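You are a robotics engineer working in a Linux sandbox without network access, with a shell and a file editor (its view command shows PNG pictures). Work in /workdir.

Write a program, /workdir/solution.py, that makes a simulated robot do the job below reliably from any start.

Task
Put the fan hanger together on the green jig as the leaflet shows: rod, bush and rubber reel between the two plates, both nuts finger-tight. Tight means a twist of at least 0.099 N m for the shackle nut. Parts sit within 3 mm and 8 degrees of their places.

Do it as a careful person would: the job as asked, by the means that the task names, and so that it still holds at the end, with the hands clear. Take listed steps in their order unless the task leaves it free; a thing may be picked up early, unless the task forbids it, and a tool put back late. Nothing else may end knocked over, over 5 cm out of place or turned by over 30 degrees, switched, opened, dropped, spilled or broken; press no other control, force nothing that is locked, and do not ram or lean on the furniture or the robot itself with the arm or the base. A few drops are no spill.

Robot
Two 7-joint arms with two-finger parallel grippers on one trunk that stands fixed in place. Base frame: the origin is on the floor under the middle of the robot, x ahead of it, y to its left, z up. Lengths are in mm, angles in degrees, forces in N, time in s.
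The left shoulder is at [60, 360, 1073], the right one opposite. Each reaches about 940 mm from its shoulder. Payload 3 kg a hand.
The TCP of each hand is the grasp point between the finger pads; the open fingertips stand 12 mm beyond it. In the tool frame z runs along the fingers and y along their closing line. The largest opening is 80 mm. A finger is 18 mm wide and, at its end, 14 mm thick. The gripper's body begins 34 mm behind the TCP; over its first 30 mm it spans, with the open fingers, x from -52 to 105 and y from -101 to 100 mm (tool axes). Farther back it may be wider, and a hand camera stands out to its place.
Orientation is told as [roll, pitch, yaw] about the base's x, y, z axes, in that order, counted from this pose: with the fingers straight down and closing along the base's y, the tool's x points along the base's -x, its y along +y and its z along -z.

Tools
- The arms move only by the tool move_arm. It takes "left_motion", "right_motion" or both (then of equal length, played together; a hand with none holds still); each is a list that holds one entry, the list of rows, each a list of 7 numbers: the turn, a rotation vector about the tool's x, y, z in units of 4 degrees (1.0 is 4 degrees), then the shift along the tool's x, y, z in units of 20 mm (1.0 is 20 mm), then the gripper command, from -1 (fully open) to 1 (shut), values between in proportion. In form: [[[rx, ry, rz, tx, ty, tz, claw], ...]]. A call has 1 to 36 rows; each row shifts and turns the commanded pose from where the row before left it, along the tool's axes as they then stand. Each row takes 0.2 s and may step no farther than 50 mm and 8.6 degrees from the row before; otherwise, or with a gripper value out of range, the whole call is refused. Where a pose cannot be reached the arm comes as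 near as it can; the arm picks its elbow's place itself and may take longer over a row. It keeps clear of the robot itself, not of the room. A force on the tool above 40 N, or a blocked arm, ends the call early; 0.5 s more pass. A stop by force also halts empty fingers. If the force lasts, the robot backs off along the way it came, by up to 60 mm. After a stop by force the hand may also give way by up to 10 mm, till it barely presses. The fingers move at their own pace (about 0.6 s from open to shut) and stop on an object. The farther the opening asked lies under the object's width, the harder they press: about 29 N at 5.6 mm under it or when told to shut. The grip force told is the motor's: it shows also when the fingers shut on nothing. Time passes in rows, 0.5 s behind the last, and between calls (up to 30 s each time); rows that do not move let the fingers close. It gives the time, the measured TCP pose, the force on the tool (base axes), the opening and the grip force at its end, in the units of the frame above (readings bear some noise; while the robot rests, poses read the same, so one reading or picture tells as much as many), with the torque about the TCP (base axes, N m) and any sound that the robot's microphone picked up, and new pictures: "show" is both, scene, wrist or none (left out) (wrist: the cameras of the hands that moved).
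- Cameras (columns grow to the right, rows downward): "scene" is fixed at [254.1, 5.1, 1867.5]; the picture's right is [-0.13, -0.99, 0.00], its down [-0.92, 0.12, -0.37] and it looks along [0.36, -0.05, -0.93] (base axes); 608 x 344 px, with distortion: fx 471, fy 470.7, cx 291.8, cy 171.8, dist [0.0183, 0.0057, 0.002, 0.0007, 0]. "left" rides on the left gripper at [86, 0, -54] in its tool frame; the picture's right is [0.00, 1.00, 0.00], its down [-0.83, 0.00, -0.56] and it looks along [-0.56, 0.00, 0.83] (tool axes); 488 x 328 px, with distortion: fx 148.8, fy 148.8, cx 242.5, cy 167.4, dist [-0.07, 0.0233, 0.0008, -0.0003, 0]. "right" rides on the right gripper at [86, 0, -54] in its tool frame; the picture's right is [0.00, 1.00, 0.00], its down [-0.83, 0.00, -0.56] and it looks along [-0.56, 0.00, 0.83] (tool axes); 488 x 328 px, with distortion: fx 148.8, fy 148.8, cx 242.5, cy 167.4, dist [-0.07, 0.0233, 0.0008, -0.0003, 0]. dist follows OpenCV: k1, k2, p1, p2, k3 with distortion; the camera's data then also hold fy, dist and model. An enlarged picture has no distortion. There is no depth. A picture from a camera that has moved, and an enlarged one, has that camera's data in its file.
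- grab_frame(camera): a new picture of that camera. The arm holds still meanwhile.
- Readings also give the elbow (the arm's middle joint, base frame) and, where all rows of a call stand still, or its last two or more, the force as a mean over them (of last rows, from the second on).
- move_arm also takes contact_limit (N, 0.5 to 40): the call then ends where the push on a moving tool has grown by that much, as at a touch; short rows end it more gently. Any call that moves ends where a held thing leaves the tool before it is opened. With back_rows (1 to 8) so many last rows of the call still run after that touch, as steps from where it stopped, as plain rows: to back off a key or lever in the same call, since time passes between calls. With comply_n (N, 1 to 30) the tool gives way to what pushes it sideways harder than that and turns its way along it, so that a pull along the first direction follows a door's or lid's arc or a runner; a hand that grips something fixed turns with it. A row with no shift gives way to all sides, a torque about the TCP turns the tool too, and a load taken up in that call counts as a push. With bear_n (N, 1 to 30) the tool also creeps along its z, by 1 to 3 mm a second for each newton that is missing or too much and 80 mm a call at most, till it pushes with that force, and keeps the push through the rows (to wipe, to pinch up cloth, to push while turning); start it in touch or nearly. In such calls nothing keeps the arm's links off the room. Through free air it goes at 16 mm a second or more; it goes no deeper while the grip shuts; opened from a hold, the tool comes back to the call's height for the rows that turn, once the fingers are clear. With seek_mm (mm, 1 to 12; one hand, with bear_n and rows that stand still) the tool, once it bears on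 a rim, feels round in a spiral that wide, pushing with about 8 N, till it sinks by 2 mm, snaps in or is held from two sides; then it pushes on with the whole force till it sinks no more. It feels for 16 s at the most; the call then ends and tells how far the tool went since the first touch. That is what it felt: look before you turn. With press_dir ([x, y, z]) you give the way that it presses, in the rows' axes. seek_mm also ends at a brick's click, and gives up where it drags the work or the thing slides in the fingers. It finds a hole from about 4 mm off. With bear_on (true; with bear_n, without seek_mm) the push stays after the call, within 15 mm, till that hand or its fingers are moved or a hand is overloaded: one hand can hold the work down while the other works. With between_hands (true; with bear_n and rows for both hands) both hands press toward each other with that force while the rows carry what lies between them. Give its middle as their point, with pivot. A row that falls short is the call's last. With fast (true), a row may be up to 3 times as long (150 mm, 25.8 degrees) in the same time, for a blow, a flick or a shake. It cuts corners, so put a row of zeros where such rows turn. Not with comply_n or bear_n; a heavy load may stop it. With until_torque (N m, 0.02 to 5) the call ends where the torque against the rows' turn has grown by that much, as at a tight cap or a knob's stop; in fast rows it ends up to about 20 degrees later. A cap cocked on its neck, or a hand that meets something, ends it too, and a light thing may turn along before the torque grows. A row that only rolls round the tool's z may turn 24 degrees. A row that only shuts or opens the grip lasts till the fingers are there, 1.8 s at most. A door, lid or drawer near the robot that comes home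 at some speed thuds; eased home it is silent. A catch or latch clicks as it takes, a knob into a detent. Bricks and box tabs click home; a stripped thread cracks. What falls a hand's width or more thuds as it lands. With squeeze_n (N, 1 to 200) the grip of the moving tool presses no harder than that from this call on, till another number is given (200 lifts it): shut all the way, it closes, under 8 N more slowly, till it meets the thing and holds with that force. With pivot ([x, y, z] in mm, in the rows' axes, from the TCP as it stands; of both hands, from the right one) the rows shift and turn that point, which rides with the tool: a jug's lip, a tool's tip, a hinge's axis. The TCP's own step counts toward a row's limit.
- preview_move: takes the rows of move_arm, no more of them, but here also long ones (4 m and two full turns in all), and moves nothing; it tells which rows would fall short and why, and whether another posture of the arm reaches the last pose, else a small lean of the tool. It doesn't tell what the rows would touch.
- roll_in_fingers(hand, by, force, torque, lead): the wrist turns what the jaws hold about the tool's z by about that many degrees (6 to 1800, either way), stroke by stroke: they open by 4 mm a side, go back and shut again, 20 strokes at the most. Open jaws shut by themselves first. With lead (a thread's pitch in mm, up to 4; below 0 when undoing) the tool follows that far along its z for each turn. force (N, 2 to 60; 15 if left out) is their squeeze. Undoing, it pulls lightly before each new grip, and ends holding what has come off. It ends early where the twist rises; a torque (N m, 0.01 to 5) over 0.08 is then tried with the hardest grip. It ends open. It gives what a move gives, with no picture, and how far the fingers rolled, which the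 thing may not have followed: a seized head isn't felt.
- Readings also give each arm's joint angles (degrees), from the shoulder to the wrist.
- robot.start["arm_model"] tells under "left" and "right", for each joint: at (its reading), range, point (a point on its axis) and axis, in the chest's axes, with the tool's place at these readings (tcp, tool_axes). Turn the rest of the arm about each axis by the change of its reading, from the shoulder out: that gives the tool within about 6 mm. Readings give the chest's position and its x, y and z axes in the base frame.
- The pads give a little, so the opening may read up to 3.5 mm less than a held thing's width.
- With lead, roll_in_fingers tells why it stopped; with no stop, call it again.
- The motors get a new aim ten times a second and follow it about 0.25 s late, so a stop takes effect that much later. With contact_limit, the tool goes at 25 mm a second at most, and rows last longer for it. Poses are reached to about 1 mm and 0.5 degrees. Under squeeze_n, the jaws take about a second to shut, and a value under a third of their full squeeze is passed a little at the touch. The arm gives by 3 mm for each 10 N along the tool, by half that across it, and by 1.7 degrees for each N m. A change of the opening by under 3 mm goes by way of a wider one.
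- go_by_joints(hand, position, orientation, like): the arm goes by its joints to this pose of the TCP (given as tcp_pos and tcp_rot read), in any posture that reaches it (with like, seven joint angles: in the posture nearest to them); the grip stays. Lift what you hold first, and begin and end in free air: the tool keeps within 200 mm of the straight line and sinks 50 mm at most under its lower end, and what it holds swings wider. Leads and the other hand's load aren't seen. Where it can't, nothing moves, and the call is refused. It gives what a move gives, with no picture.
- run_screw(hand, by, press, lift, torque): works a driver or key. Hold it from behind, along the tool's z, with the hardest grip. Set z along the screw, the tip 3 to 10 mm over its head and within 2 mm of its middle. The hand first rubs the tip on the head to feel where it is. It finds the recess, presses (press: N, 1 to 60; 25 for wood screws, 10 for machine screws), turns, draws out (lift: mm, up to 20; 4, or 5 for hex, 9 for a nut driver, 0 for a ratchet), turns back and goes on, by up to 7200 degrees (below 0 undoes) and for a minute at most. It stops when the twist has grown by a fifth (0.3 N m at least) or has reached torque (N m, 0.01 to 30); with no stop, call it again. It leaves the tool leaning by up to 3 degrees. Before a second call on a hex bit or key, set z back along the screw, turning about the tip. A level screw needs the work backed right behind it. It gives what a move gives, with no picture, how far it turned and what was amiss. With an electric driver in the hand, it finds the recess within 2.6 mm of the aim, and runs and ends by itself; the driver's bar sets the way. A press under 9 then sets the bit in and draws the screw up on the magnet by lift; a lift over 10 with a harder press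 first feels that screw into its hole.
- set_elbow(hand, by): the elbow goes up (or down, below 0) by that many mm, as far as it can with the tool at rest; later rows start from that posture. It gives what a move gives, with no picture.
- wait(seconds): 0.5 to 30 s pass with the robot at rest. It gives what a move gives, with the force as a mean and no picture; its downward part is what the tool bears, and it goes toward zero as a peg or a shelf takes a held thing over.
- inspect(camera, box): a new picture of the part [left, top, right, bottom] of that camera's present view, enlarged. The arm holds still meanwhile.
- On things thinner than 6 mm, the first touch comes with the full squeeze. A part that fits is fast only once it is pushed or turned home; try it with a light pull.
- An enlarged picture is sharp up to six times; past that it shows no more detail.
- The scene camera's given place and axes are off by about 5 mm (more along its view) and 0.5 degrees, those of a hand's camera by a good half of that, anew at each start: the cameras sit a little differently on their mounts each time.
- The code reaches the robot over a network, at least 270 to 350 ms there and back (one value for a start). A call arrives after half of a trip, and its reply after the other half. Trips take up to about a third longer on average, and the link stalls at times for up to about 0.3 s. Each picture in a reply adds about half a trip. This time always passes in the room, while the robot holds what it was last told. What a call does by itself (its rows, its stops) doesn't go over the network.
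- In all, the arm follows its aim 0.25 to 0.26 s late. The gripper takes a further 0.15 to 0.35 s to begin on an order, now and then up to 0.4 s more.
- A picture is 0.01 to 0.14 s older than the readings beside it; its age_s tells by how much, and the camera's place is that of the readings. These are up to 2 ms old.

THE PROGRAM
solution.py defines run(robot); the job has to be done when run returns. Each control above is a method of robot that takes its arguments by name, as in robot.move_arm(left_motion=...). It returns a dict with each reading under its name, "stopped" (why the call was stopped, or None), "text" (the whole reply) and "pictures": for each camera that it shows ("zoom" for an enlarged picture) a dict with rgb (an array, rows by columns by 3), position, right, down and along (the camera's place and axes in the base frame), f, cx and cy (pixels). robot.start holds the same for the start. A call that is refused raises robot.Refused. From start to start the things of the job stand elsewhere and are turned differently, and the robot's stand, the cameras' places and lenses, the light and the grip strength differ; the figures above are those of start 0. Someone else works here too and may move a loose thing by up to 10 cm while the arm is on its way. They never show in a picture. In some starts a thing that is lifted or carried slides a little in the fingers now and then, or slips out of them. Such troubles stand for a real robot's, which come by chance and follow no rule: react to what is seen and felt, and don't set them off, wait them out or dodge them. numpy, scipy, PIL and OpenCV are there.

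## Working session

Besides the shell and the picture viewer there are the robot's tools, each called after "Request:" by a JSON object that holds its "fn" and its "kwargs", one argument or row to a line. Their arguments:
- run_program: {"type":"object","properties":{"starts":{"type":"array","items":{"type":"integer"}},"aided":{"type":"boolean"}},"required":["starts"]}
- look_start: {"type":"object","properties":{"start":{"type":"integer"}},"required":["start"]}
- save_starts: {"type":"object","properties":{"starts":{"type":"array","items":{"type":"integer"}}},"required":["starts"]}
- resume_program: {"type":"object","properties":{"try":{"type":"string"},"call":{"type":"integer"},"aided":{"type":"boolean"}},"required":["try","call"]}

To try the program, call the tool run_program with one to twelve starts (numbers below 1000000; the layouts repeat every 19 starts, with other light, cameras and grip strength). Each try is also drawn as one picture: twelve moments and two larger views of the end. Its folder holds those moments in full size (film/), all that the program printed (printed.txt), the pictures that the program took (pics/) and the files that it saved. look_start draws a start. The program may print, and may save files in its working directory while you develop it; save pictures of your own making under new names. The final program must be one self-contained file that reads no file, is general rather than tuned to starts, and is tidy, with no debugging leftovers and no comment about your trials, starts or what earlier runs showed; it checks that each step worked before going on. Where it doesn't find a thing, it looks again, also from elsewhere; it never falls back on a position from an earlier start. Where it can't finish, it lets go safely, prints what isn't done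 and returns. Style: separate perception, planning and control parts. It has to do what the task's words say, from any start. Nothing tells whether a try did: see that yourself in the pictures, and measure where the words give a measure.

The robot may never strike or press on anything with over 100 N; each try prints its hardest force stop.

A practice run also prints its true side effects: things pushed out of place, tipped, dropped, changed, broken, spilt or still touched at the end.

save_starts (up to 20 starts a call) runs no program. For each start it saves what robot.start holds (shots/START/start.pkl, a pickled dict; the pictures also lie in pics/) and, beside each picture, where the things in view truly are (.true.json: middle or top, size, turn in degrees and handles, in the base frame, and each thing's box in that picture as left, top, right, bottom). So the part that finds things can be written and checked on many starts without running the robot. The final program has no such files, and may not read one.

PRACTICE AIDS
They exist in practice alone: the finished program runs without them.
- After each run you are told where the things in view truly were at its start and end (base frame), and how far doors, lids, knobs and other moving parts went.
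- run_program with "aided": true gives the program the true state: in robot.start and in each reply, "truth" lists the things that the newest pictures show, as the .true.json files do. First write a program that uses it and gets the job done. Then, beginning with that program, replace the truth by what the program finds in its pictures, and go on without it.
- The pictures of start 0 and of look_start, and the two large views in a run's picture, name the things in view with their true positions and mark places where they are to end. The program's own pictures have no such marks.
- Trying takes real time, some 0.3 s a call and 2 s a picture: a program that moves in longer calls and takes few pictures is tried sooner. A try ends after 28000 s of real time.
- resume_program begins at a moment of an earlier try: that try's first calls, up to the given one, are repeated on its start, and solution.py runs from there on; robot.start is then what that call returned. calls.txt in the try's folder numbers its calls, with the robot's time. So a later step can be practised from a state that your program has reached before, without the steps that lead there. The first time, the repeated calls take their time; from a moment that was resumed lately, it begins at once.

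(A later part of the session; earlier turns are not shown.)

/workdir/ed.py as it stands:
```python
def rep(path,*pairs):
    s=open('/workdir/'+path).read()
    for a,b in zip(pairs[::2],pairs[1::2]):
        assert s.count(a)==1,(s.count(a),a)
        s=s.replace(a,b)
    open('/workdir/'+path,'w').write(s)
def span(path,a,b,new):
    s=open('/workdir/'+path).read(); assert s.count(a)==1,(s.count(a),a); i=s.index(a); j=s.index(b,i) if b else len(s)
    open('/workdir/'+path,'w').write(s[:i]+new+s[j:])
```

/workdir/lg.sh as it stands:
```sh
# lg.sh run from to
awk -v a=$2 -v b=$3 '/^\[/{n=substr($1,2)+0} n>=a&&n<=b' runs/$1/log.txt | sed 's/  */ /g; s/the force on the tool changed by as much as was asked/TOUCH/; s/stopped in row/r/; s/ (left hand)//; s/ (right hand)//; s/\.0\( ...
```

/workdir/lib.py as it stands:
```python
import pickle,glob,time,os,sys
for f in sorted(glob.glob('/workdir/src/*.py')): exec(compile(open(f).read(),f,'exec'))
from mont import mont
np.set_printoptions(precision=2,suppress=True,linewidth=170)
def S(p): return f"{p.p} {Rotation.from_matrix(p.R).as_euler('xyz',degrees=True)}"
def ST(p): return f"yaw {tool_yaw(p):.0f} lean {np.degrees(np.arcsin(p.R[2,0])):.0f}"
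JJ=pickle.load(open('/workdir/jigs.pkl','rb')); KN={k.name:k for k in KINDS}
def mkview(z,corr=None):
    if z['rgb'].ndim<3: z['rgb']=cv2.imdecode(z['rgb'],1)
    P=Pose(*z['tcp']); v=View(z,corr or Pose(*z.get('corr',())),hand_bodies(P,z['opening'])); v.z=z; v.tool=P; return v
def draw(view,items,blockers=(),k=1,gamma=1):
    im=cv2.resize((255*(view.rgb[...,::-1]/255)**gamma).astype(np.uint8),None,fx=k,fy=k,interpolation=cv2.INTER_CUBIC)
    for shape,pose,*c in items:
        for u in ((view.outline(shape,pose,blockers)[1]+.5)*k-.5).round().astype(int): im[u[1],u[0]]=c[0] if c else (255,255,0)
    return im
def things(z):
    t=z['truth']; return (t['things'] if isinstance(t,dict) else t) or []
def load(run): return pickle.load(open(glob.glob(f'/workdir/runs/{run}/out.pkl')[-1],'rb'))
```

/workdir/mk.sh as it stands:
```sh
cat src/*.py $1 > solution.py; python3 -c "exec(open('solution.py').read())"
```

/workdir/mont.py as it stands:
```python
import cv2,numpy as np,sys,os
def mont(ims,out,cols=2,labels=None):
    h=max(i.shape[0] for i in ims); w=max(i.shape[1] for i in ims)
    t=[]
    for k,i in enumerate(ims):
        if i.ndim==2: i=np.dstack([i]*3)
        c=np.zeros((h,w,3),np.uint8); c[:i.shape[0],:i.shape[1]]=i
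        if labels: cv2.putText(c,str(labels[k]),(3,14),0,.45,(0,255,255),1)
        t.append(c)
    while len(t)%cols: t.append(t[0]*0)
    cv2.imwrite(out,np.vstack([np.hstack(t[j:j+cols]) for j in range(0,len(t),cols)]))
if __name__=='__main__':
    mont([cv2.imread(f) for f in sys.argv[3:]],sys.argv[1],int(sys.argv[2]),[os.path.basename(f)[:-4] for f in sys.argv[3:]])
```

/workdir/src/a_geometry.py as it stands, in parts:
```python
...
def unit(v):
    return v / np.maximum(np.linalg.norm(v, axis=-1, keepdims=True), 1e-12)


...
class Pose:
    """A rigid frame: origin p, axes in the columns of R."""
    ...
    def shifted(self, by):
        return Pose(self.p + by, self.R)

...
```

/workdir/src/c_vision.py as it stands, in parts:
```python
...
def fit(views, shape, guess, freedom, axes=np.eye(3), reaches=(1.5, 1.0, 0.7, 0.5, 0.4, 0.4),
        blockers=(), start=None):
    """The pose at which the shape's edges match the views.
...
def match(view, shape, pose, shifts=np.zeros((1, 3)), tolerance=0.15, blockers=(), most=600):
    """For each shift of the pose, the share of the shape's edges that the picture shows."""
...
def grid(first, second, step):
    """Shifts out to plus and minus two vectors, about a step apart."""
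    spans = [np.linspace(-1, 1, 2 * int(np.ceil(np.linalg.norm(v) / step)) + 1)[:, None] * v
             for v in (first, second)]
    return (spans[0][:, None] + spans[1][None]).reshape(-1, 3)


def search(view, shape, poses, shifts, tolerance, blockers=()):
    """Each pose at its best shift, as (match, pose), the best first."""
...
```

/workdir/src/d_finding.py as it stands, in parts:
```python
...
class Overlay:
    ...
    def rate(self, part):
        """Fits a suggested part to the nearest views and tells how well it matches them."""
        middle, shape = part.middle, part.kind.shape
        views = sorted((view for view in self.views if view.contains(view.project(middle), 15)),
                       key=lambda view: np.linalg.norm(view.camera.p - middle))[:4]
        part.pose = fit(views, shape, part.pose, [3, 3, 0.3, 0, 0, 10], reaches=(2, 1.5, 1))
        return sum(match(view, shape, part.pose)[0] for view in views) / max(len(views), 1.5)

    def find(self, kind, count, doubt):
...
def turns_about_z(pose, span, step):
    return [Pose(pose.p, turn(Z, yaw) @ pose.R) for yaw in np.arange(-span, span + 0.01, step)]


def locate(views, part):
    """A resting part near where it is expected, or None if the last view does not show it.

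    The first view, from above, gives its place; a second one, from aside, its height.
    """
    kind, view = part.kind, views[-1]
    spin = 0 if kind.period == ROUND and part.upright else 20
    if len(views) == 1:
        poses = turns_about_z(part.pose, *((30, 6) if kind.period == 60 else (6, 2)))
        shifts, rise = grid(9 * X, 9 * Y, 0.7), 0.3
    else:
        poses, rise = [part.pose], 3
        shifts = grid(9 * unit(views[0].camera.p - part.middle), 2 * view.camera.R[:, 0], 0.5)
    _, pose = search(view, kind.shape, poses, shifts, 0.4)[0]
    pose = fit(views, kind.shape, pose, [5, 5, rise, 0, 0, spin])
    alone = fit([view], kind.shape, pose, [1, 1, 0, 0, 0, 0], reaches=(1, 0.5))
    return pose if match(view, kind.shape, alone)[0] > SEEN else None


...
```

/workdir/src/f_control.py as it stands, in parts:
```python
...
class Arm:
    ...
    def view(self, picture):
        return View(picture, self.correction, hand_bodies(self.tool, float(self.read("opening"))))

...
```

```bash
cd /workdir && sh lg.sh 014_start2 125 152 150 | grep "bush"; python3 - <<'E'
from lib import *
ims=[];lab=[]
for r,idx in (('014_start2',[48,49,50]),('014_start9',[74,75]),('014_start0',[100])):
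    o=load(r)
    for i in idx:
        v=mkview(o[i]); lab.append(f'{r[-1]}:{i}')
        ims.append(draw(v,[(KN[n].shape,Pose(p,R),(0,0,255) if j==0 else (255,255,0)) for j,(n,p,R) in enumerate(o[i]['marks'][:1])],gamma=.8))
mont(ims,'v/a.png',3,lab)
E
```

```text
[125 293s p46] STEP bush
[125 293s p46] plan 2.9s bush right direct cost 107 [ 583.2 -297.8 815.6] yaw 41 lean 30
[128 306s p47] locate bush [ 581.49 -300.15 799.36][ 0. -0. -139.5] moved [-0.22 -1.03 -0.05] [0.86] truth-est [0.5 0.2 0.1] yaw -82.0 tilt 0
[128 306s p47] plan 3.5s bush right direct cost 103 [ 583. -298.9 815.6] yaw 41 lean 30
[131 315s p48] locate bush [ 581.78 -299.74 797.42][ 0. -0. -141.5] moved [ 0.29 0.41 -1.94] [0.8] truth-est [ 0.2 -0.3 2.1] yaw -82.0 tilt 0
[136 322s p49] held bush d [ 0.53 -0.05 0. ] [ 0.07 -0.49 0. ] [0.94] truth-est [-0.6 -0.6 3.2] yaw -80.0 tilt 0
[139 333s p50] held bush d [-0.96 -0.11 0. ] [ 0. -0.02 -0. ] [0.89] truth-est [-0.6 0.1 2.9] yaw 61.0 tilt 0
[143 336s p52] held bush d [ 0.13 -0.02 0.01] [ 0.05 -0.04 -0. ] [0.91] truth-est [0.1 0.1 2.7] yaw 61.0 tilt 1
[152 353s p53] fitted bush [-51.91 -0.45 15.98][ 0.1 0.1 90. ] d [ 0. -0.22 0.28] [0.74] truth-est [-0.8 -0.5 -0.5] yaw 61.0 tilt 0
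```

View /workdir/v/a.png

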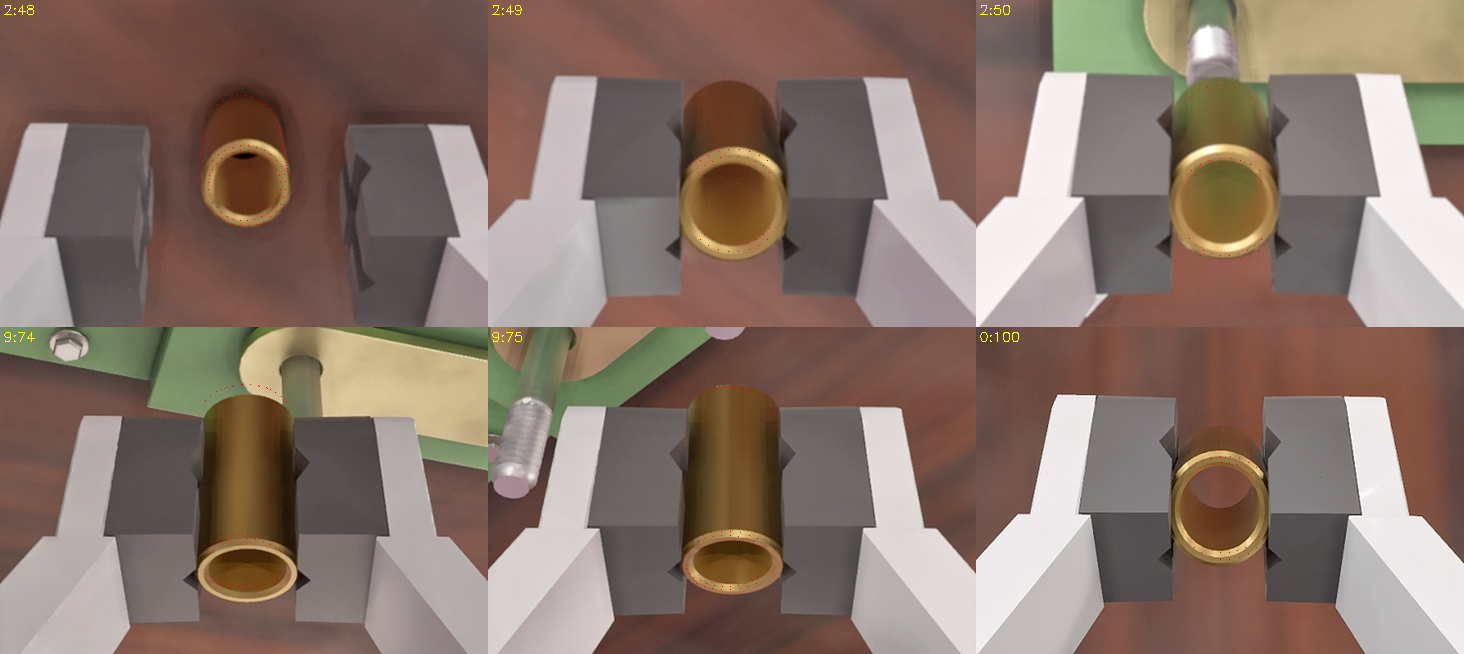

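```bash
cd /workdir && python3 - <<'E'
from ed import *
span('src/d_finding.py','''    if len(views) == 1:
        poses = turns''','''    alone = fit(''','''    sights = [unit(view.camera.p - part.middle) for view in views]
    parallax = np.linalg.norm(np.cross(sights[0], sights[-1]))
    if len(views) == 1:
        poses = turns_about_z(part.pose, *((30, 6) if kind.period == 60 else (6, 2)))
        shifts = grid(9 * X, 9 * Y, 0.7)
    else:
        poses = [part.pose]
        shifts = grid(12 * parallax * sights[0], 2 * view.camera.R[:, 0], 0.5)
    _, start = search(view, kind.shape, poses, shifts, 0.4)[0]
    pose = fit(views, kind.shape, Pose(part.pose.p, start.R), [9, 9, 3 * parallax ** 2, 0, 0, spin],
               start=start)
''')
rep('src/d_finding.py','''        part.pose = fit(views, shape, part.pose, [3, 3, 0.3, 0, 0, 10], reaches=(2, 1.5, 1))
        return sum(match(view, shape, part.pose)[0] for view in views) / max(len(views), 1.5)''',
'''        pose = fit(views, shape, part.pose, [3, 3, 0.3, 0, 0, 10], reaches=(2, 1.5, 1))
        part.pose = pose.shifted((part.pose.p - pose.p) * Z)
        return sum(match(view, shape, pose)[0] for view in views) / max(len(views), 1.5)''')
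E
sh mk.sh dbg.py
```

```text
(no output)
```

Request:
{"fn": "run_program", "kwargs": {
  "starts": [0,2,7,9,4,14],
  "aided": true
}}

```text
start 0: the program ran to its end; ended at 776 s after 390 calls; force stops 0; side effects: none; picture: runs/017_start0/film.png
truly, at the start (base frame, mm): white down rod middle [600.0, 36.0, 826.0], turned -82.0 degrees; shackle bolt middle [676.0, 225.0, 822.0], turned -107.0 degrees; shackle plate middle [697.0, 352.0, 817.0], turned -52.0 degrees; shackle bolt middle [579.0, 390.0, 822.0], turned -8.0 degrees; shackle plate middle [662.0, 324.0, 817.0], turned -52.0 degrees; brass reel bush middle [675.0, -104.0, 810.0], turned -116.0 degrees; rubber hanger reel middle [799.0, -133.0, 810.0], turned -105.0 degrees; shackle nut middle [650.0, 192.0, 804.0], turned 98.0 degrees; shackle nut middle [599.0, 214.0, 804.0], turned 83.0 degrees; wooden rod rest middle [600.0, 36.0, 812.0], turned -82.0 degrees; wooden parts board middle [696.0, 351.0, 808.0], turned -52.0 degrees
truly, at the end (base frame, mm): white down rod middle [740.0, 47.0, 827.0], turned -90.0 degrees; shackle bolt middle [740.0, 148.0, 830.0], turned -98.0 degrees; shackle plate middle [740.0, 174.0, 814.0], turned -90.0 degrees; shackle bolt middle [740.0, 200.0, 830.0], turned -38.0 degrees; shackle plate middle [740.0, 174.0, 838.0], turned -89.0 degrees; brass reel bush middle [740.0, 200.0, 826.0], turned -96.0 degrees; rubber hanger reel middle [740.0, 200.0, 826.0], turned 22.0 degrees; shackle nut middle [740.0, 148.0, 844.0], turned -25.0 degrees; shackle nut middle [740.0, 200.0, 844.0], turned 34.0 degrees; wooden parts board middle [696.0, 351.0, 808.0], turned -52.0 degrees
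Trying again: stopped in row 8 (left hand): the arm was blocked (forearm on something outside); the commanded pose is now the measured one
The hanger is together and both nuts are tight.
['128:the left forearm leant on something, up to 41 N', '129:the left forearm leant on something, up to 7 N', '130:hardest press of base, trunk or arm so far: 40 N', '131:hardest press of base, trunk or arm so far: 40 N', '132:hardest press of base, trunk or arm so far: 40 N', '133:hardest press of base, trunk or arm so far: 40 N']

start 2: the program ran to its end; ended at 686 s after 349 calls; force stops 0; side effects: none; picture: runs/017_start2/film.png
truly, at the start (base frame, mm): white down rod middle [611.0, -67.0, 826.0], turned -86.0 degrees; shackle bolt middle [591.0, 82.0, 822.0], turned -180.0 degrees; shackle plate middle [611.0, 296.0, 817.0], turned -98.0 degrees; shackle bolt middle [547.0, 3.0, 822.0], turned 9.0 degrees; shackle plate middle [567.0, 303.0, 817.0], turned -98.0 degrees; brass reel bush middle [582.0, -300.0, 810.0], turned -82.0 degrees; rubber hanger reel middle [691.0, -237.0, 810.0], turned 116.0 degrees; shackle nut middle [634.0, 127.0, 804.0], turned 108.0 degrees; shackle nut middle [620.0, 164.0, 804.0], turned -67.0 degrees; wooden parts board middle [610.0, 296.0, 808.0], turned -98.0 degrees; wooden rod rest middle [611.0, -67.0, 812.0], turned -86.0 degrees; burnt stator middle [895.0, -165.0, 919.0], turned 90.0 degrees
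truly, at the end (base frame, mm): white down rod middle [690.0, -54.0, 826.0], turned -90.0 degrees; shackle bolt middle [690.0, 100.0, 830.0], turned 143.0 degrees; shackle plate middle [691.0, 74.0, 838.0], turned -90.0 degrees; shackle bolt middle [690.0, 48.0, 830.0], turned -38.0 degrees; shackle plate middle [690.0, 74.0, 814.0], turned -91.0 degrees; brass reel bush middle [690.0, 100.0, 826.0], turned -42.0 degrees; rubber hanger reel middle [691.0, 100.0, 826.0], turned -128.0 degrees; shackle nut middle [690.0, 48.0, 844.0], turned 55.0 degrees; shackle nut middle [690.0, 100.0, 844.0], turned -92.0 degrees; wooden parts board middle [610.0, 296.0, 808.0], turned -98.0 degrees; hanger leaflet middle [758.0, -515.0, 933.0], turned -104.0 degrees
The hanger is together and both nuts are tight.

start 7: the program ran to its end; ended at 780 s after 370 calls; force stops 0; side effects: none; picture: runs/017_start7/film.png
truly, at the start (base frame, mm): white down rod middle [543.0, -162.0, 826.0], turned -85.0 degrees; shackle bolt middle [623.0, 52.0, 805.0], turned 79.0 degrees; shackle plate middle [712.0, 237.0, 817.0], turned -73.0 degrees; shackle bolt middle [600.0, 285.0, 822.0], turned -4.0 degrees; shackle plate middle [669.0, 223.0, 817.0], turned -73.0 degrees; brass reel bush middle [628.0, -217.0, 810.0], turned -73.0 degrees; rubber hanger reel middle [752.0, -240.0, 810.0], turned 142.0 degrees; shackle nut middle [595.0, 97.0, 804.0], turned -65.0 degrees; shackle nut middle [546.0, 34.0, 804.0], turned -130.0 degrees; wooden rod rest middle [543.0, -162.0, 812.0], turned -85.0 degrees; hanger leaflet middle [758.0, -564.0, 933.0], turned -104.0 degrees; burnt stator middle [895.0, -215.0, 919.0], turned 90.0 degrees; wooden parts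 board middle [710.0, 236.0, 808.0], turned -73.0 degrees; scorched rotor ring middle [895.0, -215.0, 865.0], turned 110.0 degrees; scorched rotor ring middle [895.0, -215.0, 839.0], turned 100.0 degrees; scorched rotor ring middle [895.0, -215.0, 813.0], turned 90.0 degrees
truly, at the end (base frame, mm): white down rod middle [690.0, -104.0, 827.0], turned -90.0 degrees; shackle bolt middle [690.0, 50.0, 830.0], turned 143.0 degrees; shackle plate middle [691.0, 24.0, 838.0], turned -91.0 degrees; shackle bolt middle [691.0, -2.0, 830.0], turned -38.0 degrees; shackle plate middle [691.0, 24.0, 815.0], turned -90.0 degrees; brass reel bush middle [691.0, 50.0, 827.0], turned -36.0 degrees; rubber hanger reel middle [691.0, 50.0, 826.0], turned 117.0 degrees; shackle nut middle [691.0, -2.0, 844.0], turned -167.0 degrees; shackle nut middle [691.0, 50.0, 844.0], turned -135.0 degrees; hanger leaflet middle [758.0, -564.0, 933.0], turned -104.0 degrees
The hanger is together and both nuts are tight.

start 9: the program ran to its end; ended at 700 s after 357 calls; force stops 0; side effects: none; picture: runs/017_start9/film.png
truly, at the start (base frame, mm): white down rod middle [529.0, -151.0, 826.0], turned -92.0 degrees; shackle bolt middle [710.0, 13.0, 822.0], turned 165.0 degrees; shackle plate middle [641.0, 252.0, 817.0], turned -94.0 degrees; shackle bolt middle [580.0, -44.0, 822.0], turned -68.0 degrees; shackle plate middle [596.0, 255.0, 817.0], turned -94.0 degrees; brass reel bush middle [473.0, -276.0, 810.0], turned -95.0 degrees; rubber hanger reel middle [624.0, -279.0, 810.0], turned -108.0 degrees; shackle nut middle [490.0, 78.0, 804.0], turned 68.0 degrees; shackle nut middle [561.0, 73.0, 804.0], turned 12.0 degrees; wooden rod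 rest middle [529.0, -151.0, 812.0], turned -92.0 degrees; burnt stator middle [845.0, -215.0, 919.0], turned 90.0 degrees; scorched rotor ring middle [845.0, -215.0, 865.0], turned 110.0 degrees; scorched rotor ring middle [845.0, -215.0, 839.0], turned 100.0 degrees; hanger leaflet middle [710.0, -565.0, 933.0], turned -103.0 degrees; wooden parts board middle [639.0, 252.0, 808.0], turned -94.0 degrees; scorched rotor ring middle [845.0, -215.0, 813.0], turned 90.0 degrees
truly, at the end (base frame, mm): white down rod middle [640.0, -104.0, 827.0], turned -90.0 degrees; shackle bolt middle [641.0, -2.0, 830.0], turned 142.0 degrees; shackle plate middle [640.0, 24.0, 838.0], turned -91.0 degrees; shackle bolt middle [641.0, 50.0, 830.0], turned -158.0 degrees; shackle plate middle [641.0, 24.0, 815.0], turned -90.0 degrees; brass reel bush middle [640.0, 50.0, 827.0], turned -73.0 degrees; rubber hanger reel middle [641.0, 50.0, 827.0], turned -17.0 degrees; shackle nut middle [641.0, 50.0, 844.0], turned 50.0 degrees; shackle nut middle [641.0, -2.0, 844.0], turned -106.0 degrees; hanger leaflet middle [710.0, -565.0, 933.0], turned -103.0 degrees
The hanger is together and both nuts are tight.

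start 4: the program ran to its end; ended at 323 s after 141 calls; force stops 0; side effects: none; picture: runs/017_start4/film.png
truly, at the start (base frame, mm): white down rod middle [651.0, -181.0, 826.0], turned -88.0 degrees; shackle bolt middle [872.0, 59.0, 822.0], turned -25.0 degrees; shackle plate middle [745.0, 175.0, 817.0], turned -122.0 degrees; shackle bolt middle [710.0, -73.0, 822.0], turned 5.0 degrees; shackle plate middle [707.0, 198.0, 817.0], turned -122.0 degrees; brass reel bush middle [812.0, -279.0, 810.0], turned 142.0 degrees; rubber hanger reel middle [714.0, -268.0, 810.0], turned -71.0 degrees; shackle nut middle [714.0, 46.0, 804.0], turned 110.0 degrees; shackle nut middle [636.0, -38.0, 804.0], turned -145.0 degrees; wooden rod rest middle [651.0, -181.0, 812.0], turned -88.0 degrees; wooden parts board middle [744.0, 175.0, 808.0], turned -122.0 degrees
truly, at the end (base frame, mm): white down rod middle [651.0, -181.0, 826.0], turned -88.0 degrees; shackle bolt middle [871.0, 52.0, 822.0], turned -26.0 degrees; shackle plate middle [745.0, 175.0, 817.0], turned -122.0 degrees; shackle bolt middle [790.0, 1.0, 830.0], turned -30.0 degrees; shackle plate middle [707.0, 198.0, 817.0], turned -122.0 degrees; brass reel bush middle [812.0, -279.0, 810.0], turned 142.0 degrees; rubber hanger reel middle [714.0, -268.0, 810.0], turned -71.0 degrees; shackle nut middle [714.0, 46.0, 804.0], turned 110.0 degrees; shackle nut middle [636.0, -38.0, 804.0], turned -145.0 degrees
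Trying again: the bolt does not sit in the fingers as it should
Trying again: the bolt does not sit in the fingers as it should
Trying again: the bolt does not sit in the fingers as it should
Giving up: the bolt does not sit in the fingers as it should
Not done: inner bolt not fitted, lower plate not fitted, bush not fitted, reel not fitted, rod not fitted, upper plate not fitted, outer nut not fitted, inner nut not fitted, outer nut not tight, inner nut not tight

start 14: the program ran to its end; ended at 817 s after 397 calls; force stops 0; side effects: none; picture: runs/017_start14/film.png
truly, at the start (base frame, mm): white down rod middle [704.0, -43.0, 826.0], turned -84.0 degrees; shackle bolt middle [808.0, 304.0, 822.0], turned -164.0 degrees; shackle plate middle [703.0, 287.0, 817.0], turned -94.0 degrees; shackle bolt middle [808.0, 193.0, 822.0], turned 34.0 degrees; shackle plate middle [659.0, 290.0, 817.0], turned -94.0 degrees; brass reel bush middle [650.0, -222.0, 810.0], turned -73.0 degrees; rubber hanger reel middle [806.0, -150.0, 810.0], turned -119.0 degrees; shackle nut middle [649.0, 68.0, 804.0], turned 56.0 degrees; shackle nut middle [674.0, 155.0, 804.0], turned 114.0 degrees; wooden parts board middle [702.0, 287.0, 808.0], turned -94.0 degrees; wooden rod rest middle [704.0, -43.0, 812.0], turned -84.0 degrees; hanger leaflet middle [858.0, -464.0, 933.0], turned -104.0 degrees
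truly, at the end (base frame, mm): white down rod middle [790.0, -3.0, 826.0], turned -90.0 degrees; shackle bolt middle [790.0, 98.0, 830.0], turned -158.0 degrees; shackle plate middle [790.0, 125.0, 814.0], turned -89.0 degrees; shackle bolt middle [790.0, 150.0, 830.0], turned 23.0 degrees; shackle plate middle [790.0, 125.0, 838.0], turned -90.0 degrees; brass reel bush middle [790.0, 150.0, 826.0], turned -129.0 degrees; rubber hanger reel middle [791.0, 151.0, 826.0], turned -123.0 degrees; shackle nut middle [790.0, 150.0, 844.0], turned 19.0 degrees; shackle nut middle [790.0, 98.0, 844.0], turned 0.0 degrees
Trying again: the bolt is not where it was seen
Trying again: the bolt is not where it was seen
Trying again: the nut is not where it was seen
The hanger is together and both nuts are tight.
```

```bash
cd /workdir && sh lg.sh 017_start0 122 142 190 | grep -v "^ [a-z]* \[\|hardest"; echo; sh lg.sh 017_start4 62 86 150 | grep -v "feel\|grip"; for s in 0 2 7 9 4 14; do tail -1 runs/017_start$s/log.txt; done; python3 - <<'E'
from lib import *
im=cv2.imread('runs/017_start0/film.png'); print(im.shape)
print(sorted(os.listdir('runs/017_start0/film')))
E
```

```text
[123 268s p50] locate reel [798.93 -133.19 800. ][-0. 0. -30.1] moved [0.99 0.1 -0. ] [0.7] truth-est [0.1 0.2 -0.5] yaw -105.0 tilt 0
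[123 268s p50] plan 0.8s reel left direct cost 38 [796.5 -131.8 815.8] yaw -210 lean 45
[125 273s p50] feel [796.5 -130.8 831.6] yaw -210 lean 45 err [0. 1. -0.2] F [-0.3 0.1 -0.5] 
[126 273s p51] locate reel [798.92 -133.14 799.98][-0. 0. -30.1] moved [-0.01 0.04 -0.02] [0.7] truth-est [0.1 0.1 -0.5] yaw -105.0 tilt 0
[127 275s p51] feel [796.4 -132.3 833.4] yaw -210 lean 45 err [-0.1 -0.6 0.3] F [-0.2 -0.2 0.2] 
[128 278s p51] mv 8 [800.7, -132.7, 830.8] [0.2, 45.8, 149.8] F [0, -1, 0] [0.03, -0.02, -0.01] o 51.5 r 8: the arm was blocked (forearm on something outside)
[128 278s p51] SETBACK r 8: the arm was blocked (forearm on something outside); the commanded pose is now the measured one
[129 280s p51] LOOK AROUND [809.09 -137.12 926.33]
[138 299s p54] parts 0s 
[138 299s p54] STEP reel
[138 299s p54] plan 1.1s reel right relay [636. -160. 800.] cost 73 [796.1 -132.8 816. ] yaw -195 lean 38
[140 309s p55] locate reel [798.6 -133.29 800. ][-0. 0. -21.4] moved [0.13 0.17 0. ] [0.69] truth-est [0.4 0.3 -0.5] yaw -105.0 tilt 0
[140 309s p55] plan 1.0s reel right relay [636. -160. 800.] cost 63 [796.7 -132.6 815.9] yaw -201 lean 30
[142 315s p55] feel [796.5 -132.7 831.6] yaw -202 lean 30 err [-0.2 -0.1 -0.3] F [-1. 0.6 -0.2] 

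[63 159s p31] fitted outer bolt [-52.24 -0.13 7.53][-0. 0. -59.9] d [-0.24 -0.13 0.13] [0.79] truth-est [-0.5 -0. 0.3] yaw -30.0 tilt 0
[63 159s p31] STEP inner bolt
[63 159s p31] plan 1.0s bolt left direct cost 27 [870. 57.6 840.2] yaw -21 lean -23
[66 174s p32] locate bolt [870.82 57.35 800. ][-0. 0. 155.4] moved [-0.68 0.29 0. ] [0.77] truth-est [1.2 1.7 -0.2] yaw -25.0 tilt 0
[66 174s p32] plan 0.2s bolt left direct cost 20 [869.3 57.6 836.7] yaw -10 lean -23
[69 179s p33] locate bolt [870.84 57.18 800.19][-0. 0. 155.] moved [0.02 -0.17 0.19] [0.65] truth-est [1.2 1.8 -0.3] yaw -25.0 tilt 0
[74 190s p33] hover [790.2 -53.7 903.7] yaw -16 lean -23 o 6.8
[75 190s p34] held NONE truth-est [0.9 0. -0.2] yaw -30.0 tilt 0
[75 190s p34] SETBACK the bolt does not sit in the fingers as it should
[77 195s p34] hover [869.2 57.6 905.6] yaw -10 lean -23 o 6.7
[78 195s p35] held NONE truth-est [0.8 -0.5 -0.1] yaw -25.0 tilt 1
[80 203s p35] let go, mouth [870.77 56.75 800.09]
[83 208s p35] STEP inner bolt
[83 208s p35] plan 0.3s bolt left direct cost 20 [869.3 57.5 836.9] yaw -10 lean -23
[85 210s p36] locate bolt [870.56 55.63 800.19][-0. -0. 153.9] moved [-0.28 -1.55 0. ] [0.77] truth-est [1.4 1.4 -0.3] yaw -24.0 tilt 0
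[85 210s p36] plan 0.2s bolt left direct cost 20 [869. 55.9 836.9] yaw -11 lean -23
[390 775s p115] END 1303.2025771141052 80.062166491
[349 686s p105] END 1144.2148578166962 75.867303048
[370 779s p109] END 1307.3929252624512 80.902456683
[357 700s p107] END 1226.4614238739014 76.884122999
[141 323s p47] END 460.66191148757935 61.863385298
[397 817s p121] END 1388.3336145877838 90.481784056
(1000, 1280, 3)
['00_0s.png', '01_31s.png', '02_60s.png', '03_92s.png', '04_151s.png', '05_192s.png', '06_245s.png', '07_309s.png', '08_393s.png', '09_518s.png', '10_641s.png', '11_776s.png']
```

View /workdir/runs/017_start0/film.png

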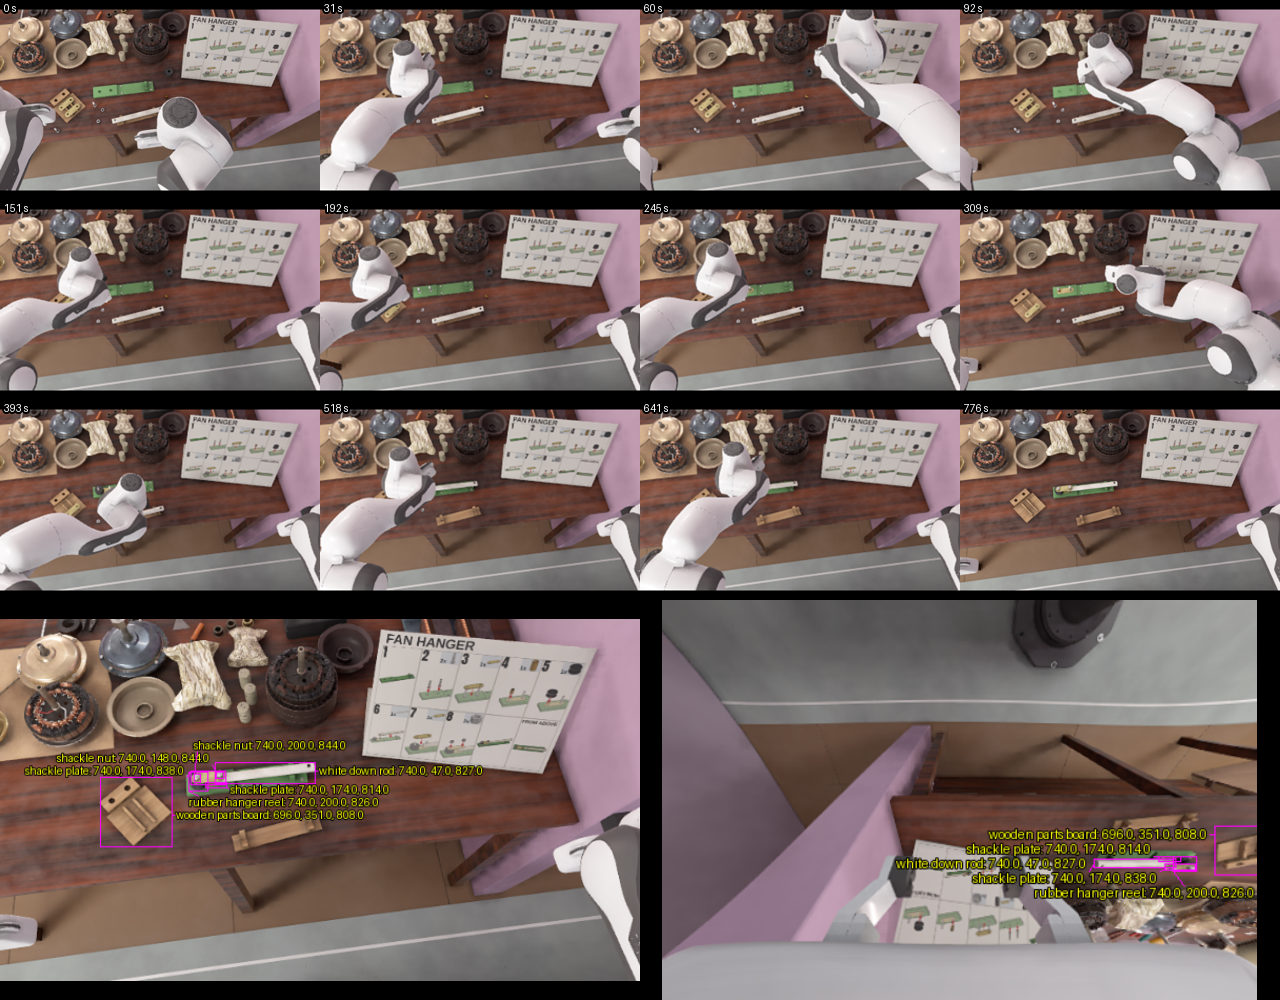

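```bash
cd /workdir && grep -B1 -A1 "SETBACK" runs/017_start14/log.txt | grep "locate" | cut -c1-200; python3 - <<'E'
from lib import *
import re
ims=[];lab=[]
bad=[int(re.search(r'p(\d+)\]',l).group(1)) for l in open('runs/017_start14/log.txt') if 'locate' in l and 'NONE' in l]
for r,idx in (('017_start4',[33,34,35]),('017_start14',bad)):
    o=load(r)
    for i in idx:
        v=mkview(o[i]); lab.append(f'{r[-2:]}:{i}')
        ims.append(draw(v,[(KN[n].shape,Pose(p,R),(0,0,255) if j==0 else (255,255,0)) for j,(n,p,R) in enumerate(o[i]['marks'][:1])],gamma=.8))
mont(ims,'v/a.png',3,lab)
E
```

```text
[69 170s p33]   locate bolt NONE [649.4 68.29 800. ][0. -0. 145.6] [([808.0, 304.0, 822.0], -164.0, 0), ([790.0, 150.0, 830.0], 29.0, 0)]
[79 190s p37]   locate bolt NONE [677.85 228.55 806.5 ][94. 0. -97.6] [([808.0, 304.0, 822.0], -164.0, 0), ([790.0, 150.0, 830.0], 29.0, 0)]
[220 473s p80]   locate nut NONE [648.88 68.96 800. ][-0. -0. 84.2] [([680.0, 114.0, 804.0], 51.0, 0), ([674.0, 155.0, 804.0], 114.0, 0)]
```

View /workdir/v/a.png

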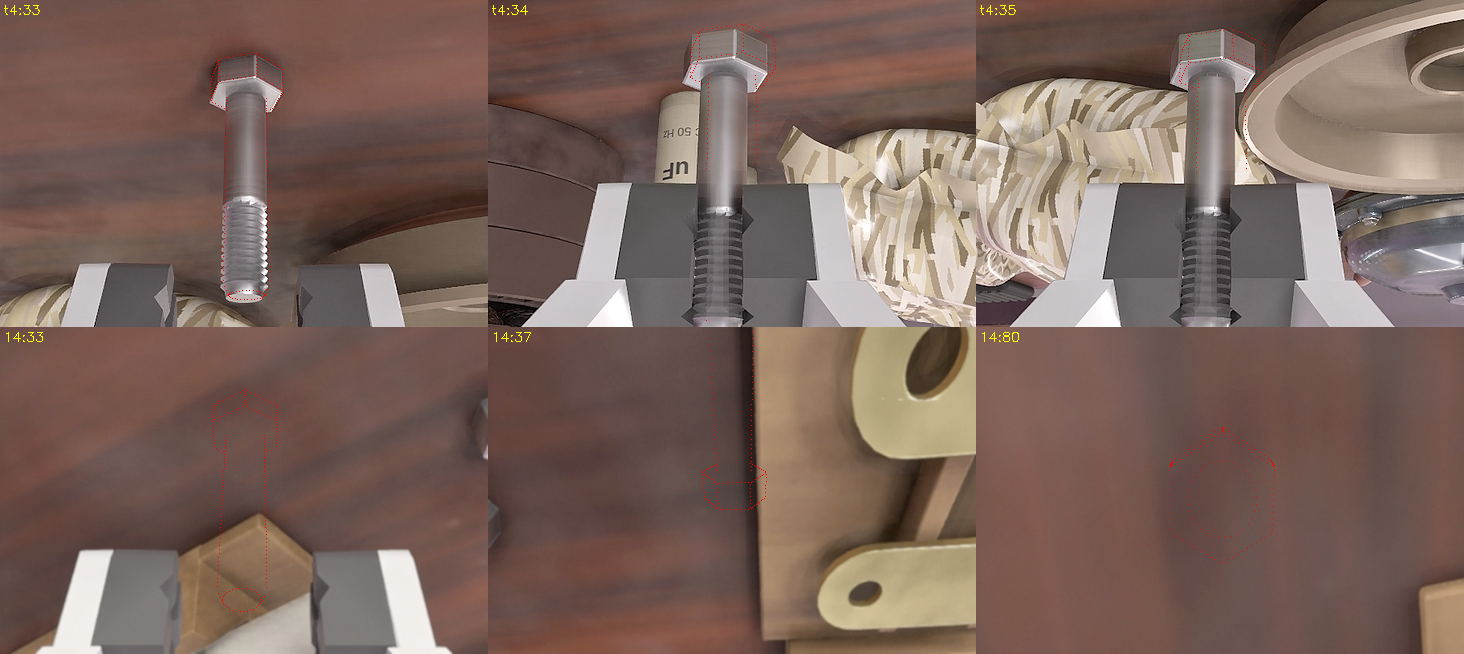

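```bash
cd /workdir && grep -h "calibrate" runs/017_start*/log.txt | cut -c1-130; sh lg.sh 017_start14 40 92 170 | grep -v "feel\|grip\|held\|jig\|hover\|let go"
```

```text
[22 41s p12] calibrate [-0.89 -1.11 8.78][-0.7 0.1 0.1] [740.09 148.17 800. ][0. 0. -90.] [0.95, 0.95, 0.95]
[44 92s p25] calibrate [0.06 -2.64 -4.55][-0.5 -0.1 -0.1] [739.39 148.3 800. ][0. 0. -90.] [0.95, 0.94, 0.93]
[22 42s p12] calibrate [1.3 -1.31 1.76][0.2 -0.2 0.1] [789.93 98.61 800. ][0. 0. -90.2] [0.9, 0.93, 0.94]
[44 95s p25] calibrate [-3.34 -1.74 0.95][-0.2 -0. 0. ] [789.77 98.63 800. ][0. 0. -90.1] [0.95, 0.94, 0.94]
[22 39s p12] calibrate [2.88 -0.75 0.98][-0.3 -0. -0.1] [689.95 47.91 800. ][0. 0. -90.] [0.95, 0.96, 0.95]
[44 90s p25] calibrate [-2.39 2.88 2.22][-0.2 -0. 0.2] [690.32 48.33 800. ][0. 0. -90.3] [0.94, 0.93, 0.95]
[22 43s p12] calibrate [1.33 0.33 -1.78][-0.3 0.2 0.3] [791.51 -54.08 800. ][0. 0. -90.6] [0.91, 0.93, 0.86]
[44 98s p25] calibrate [-1.52 1.97 1.29][0. -0.2 0. ] [790.71 -51.63 800. ][0. 0. -90.2] [0.96, 0.94, 0.94]
[22 41s p12] calibrate [0.17 -0.43 -6.08][-0.3 0.2 -0. ] [690.07 -1.92 800. ][0. 0. -89.8] [0.95, 0.95, 0.96]
[44 92s p25] calibrate [-0.65 -2.88 4.34][-0.1 -0.1 -0.2] [690.22 -1.5 800. ][0. 0. -90.] [0.95, 0.92, 0.96]
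[22 39s p12] calibrate [-0.4 -1.36 -1.33][0.2 -0. -0. ] [644.41 -5. 800. ][0. 0. -90.] [0.95, 0.27, 0.33]
[22 39s p12] calibrate [-4.06 0.75 -0.57][0.5 0. 0. ] [647.73 -6.79 800. ][0. 0. -90.] [0.95, 0.12, 0.17]
[22 39s p12] calibrate [-0.39 -1.17 -1.37][0.2 -0. -0. ] [644.4 -4.96 800. ][0. 0. -90.] [0.95, 0.27, 0.33]
[22 39s p12] calibrate [4.14 -3.41 -2.11][-0.1 0.1 -0. ] [639.96 -2.23 800. ][0. 0. -90.1] [0.95, 0.95, 0.95]
[44 91s p25] calibrate [1.79 -3.69 -4.73][-0.1 0.1 0.1] [640.41 -1.65 800. ][0. 0. -90.2] [0.94, 0.95, 0.96]
[44 95s p25] calibrate [-3.34 -1.74 0.95][-0.2 -0. 0. ] [789.77 98.63 800. ][0. 0. -90.1] [0.95, 0.94, 0.94]
[44 95s p25] parts 18s 
 bolt [808.42 193.61 800. ][0. -0. 23.4] 
 bolt [648.95 69.23 800. ][0. 0. 24.3] 
 bush [650.21 -222.04 800. ][0. 0. 0.1] 
 nut [648.88 68.96 800. ][0. -0. 24.2] 
 nut [674.26 155.5 800. ][-0. -0. 22.8] 
 reel [805.64 -149.86 800. ][-0. 0. 0.3] 
 plate [704.11 287.84 816. ][-0. 0. 86.3] 
 plate [659.39 291.06 816. ][-0. 0. 86.3] 
 rod [704.04 -42.73 825.7 ][0. -0. 95.7]
[44 95s p25] STEP outer bolt
[44 95s p25] plan 0.4s bolt left direct cost 6 [808.4 193.6 837. ] yaw -7 lean 0
[47 134s p26] locate bolt [808.26 193.71 800. ][-0. 0. 153.9] moved [-0.16 0.1 0. ] [0.85] truth-est [-0.3 -0.7 -0.2] yaw 34.0 tilt 0
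[47 134s p26] plan 0.2s bolt left direct cost 1 [808.3 193.7 837. ] yaw -56 lean 0
[50 140s p27] locate bolt [808.05 193.69 799.97][-0. -0. 94.1] moved [-0.21 -0.02 -0.03] [0.77] truth-est [-0.1 -0.7 -0.1] yaw 34.0 tilt 0
[64 162s p31] fitted outer bolt [-51.92 -0.27 7.25][-0.2 -0.1 179.5] d [0.08 -0.27 -0.15] [0.66] truth-est [-0. -0.4 0.6] yaw 29.0 tilt 0
[64 162s p31] STEP inner bolt
[64 162s p31] plan 0.4s bolt left direct cost 3 [648.9 69.2 837. ] yaw -36 lean 0
[66 165s p32] locate bolt [649.4 68.29 800. ][0. -0. 145.6] moved [0.46 -0.94 0. ] [0.64] truth-est [140.6 81.7 7.8] yaw 29.0 tilt 0
[66 165s p32] plan 0.2s bolt left direct cost 2 [649.4 68.3 837. ] yaw -34 lean 0
[69 170s p33] locate bolt NONE [649.4 68.29 800. ][0. -0. 145.6] [([808, 304, 822], -164, 0), ([790, 150, 830], 29, 0)]
[69 170s p33] SETBACK the bolt is not where it was seen
[70 172s p33] LOOK AROUND [614.17 93.32 904.4 ]
[77 182s p36] parts 2s 
 bolt [677.85 228.55 806.5 ][94. 0. -97.6] 
 bush [650.21 -222.04 800. ][0. 0. 0.1] 
 nut [648.88 68.96 800. ][0. -0. 24.2] 
 nut [674.26 155.5 800. ][-0. -0. 22.8] 
 reel [805.64 -149.86 800. ][-0. 0. 0.3] 
 plate [704.11 287.84 816. ][-0. 0. 86.3] 
 plate [659.39 291.06 816. ][-0. 0. 86.3] 
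 rod [704.04 -42.73 825.7 ][0. -0. 95.7]
[77 182s p36] STEP inner bolt
[77 182s p36] plan 1.5s bolt left relay [620. 176. 800.] cost 175 [640.2 233.6 815.3] yaw -8 lean -23
[79 190s p37] locate bolt NONE [677.85 228.55 806.5 ][94. 0. -97.6] [([808, 304, 822], -164, 0), ([790, 150, 830], 29, 0)]
[79 190s p37] SETBACK the bolt is not where it was seen
[80 192s p37] LOOK AROUND [689.56 228.2 887.08]
[87 201s p40] parts 2s 
 bolt [807.72 303.91 800. ][0. -0. 24.5] 
 bush [650.21 -222.04 800. ][0. 0. 0.1] 
 nut [648.88 68.96 800. ][0. -0. 24.2] 
 nut [674.26 155.5 800. ][-0. -0. 22.8] 
 reel [805.64 -149.86 800. ][-0. 0. 0.3] 
 plate [704.11 287.84 816. ][-0. 0. 86.3] 
 plate [659.39 291.06 816. ][-0. 0. 86.3] 
 rod [704.04 -42.73 825.7 ][0. -0. 95.7]
[87 201s p40] STEP inner bolt
[87 201s p40] plan 0.8s bolt left direct cost 284 [807.7 303.9 840.5] yaw -66 lean 0
[89 209s p41] locate bolt [808.36 304.02 800. ][-0. -0. 76.] moved [0.65 0.1 -0. ] [0.87] truth-est [-0.4 -0. -0.1] yaw -164.0 tilt 0
[89 209s p41] plan 0.7s bolt left direct cost 278 [808.4 304. 840.5] yaw -74 lean 0
[92 214s p42] locate bolt [808.17 303.88 799.07][-0. -0. 76.1] moved [-0.19 -0.14 -0.93] [0.78] truth-est [-0.2 0.1 0.8] yaw -164.0 tilt 0
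```

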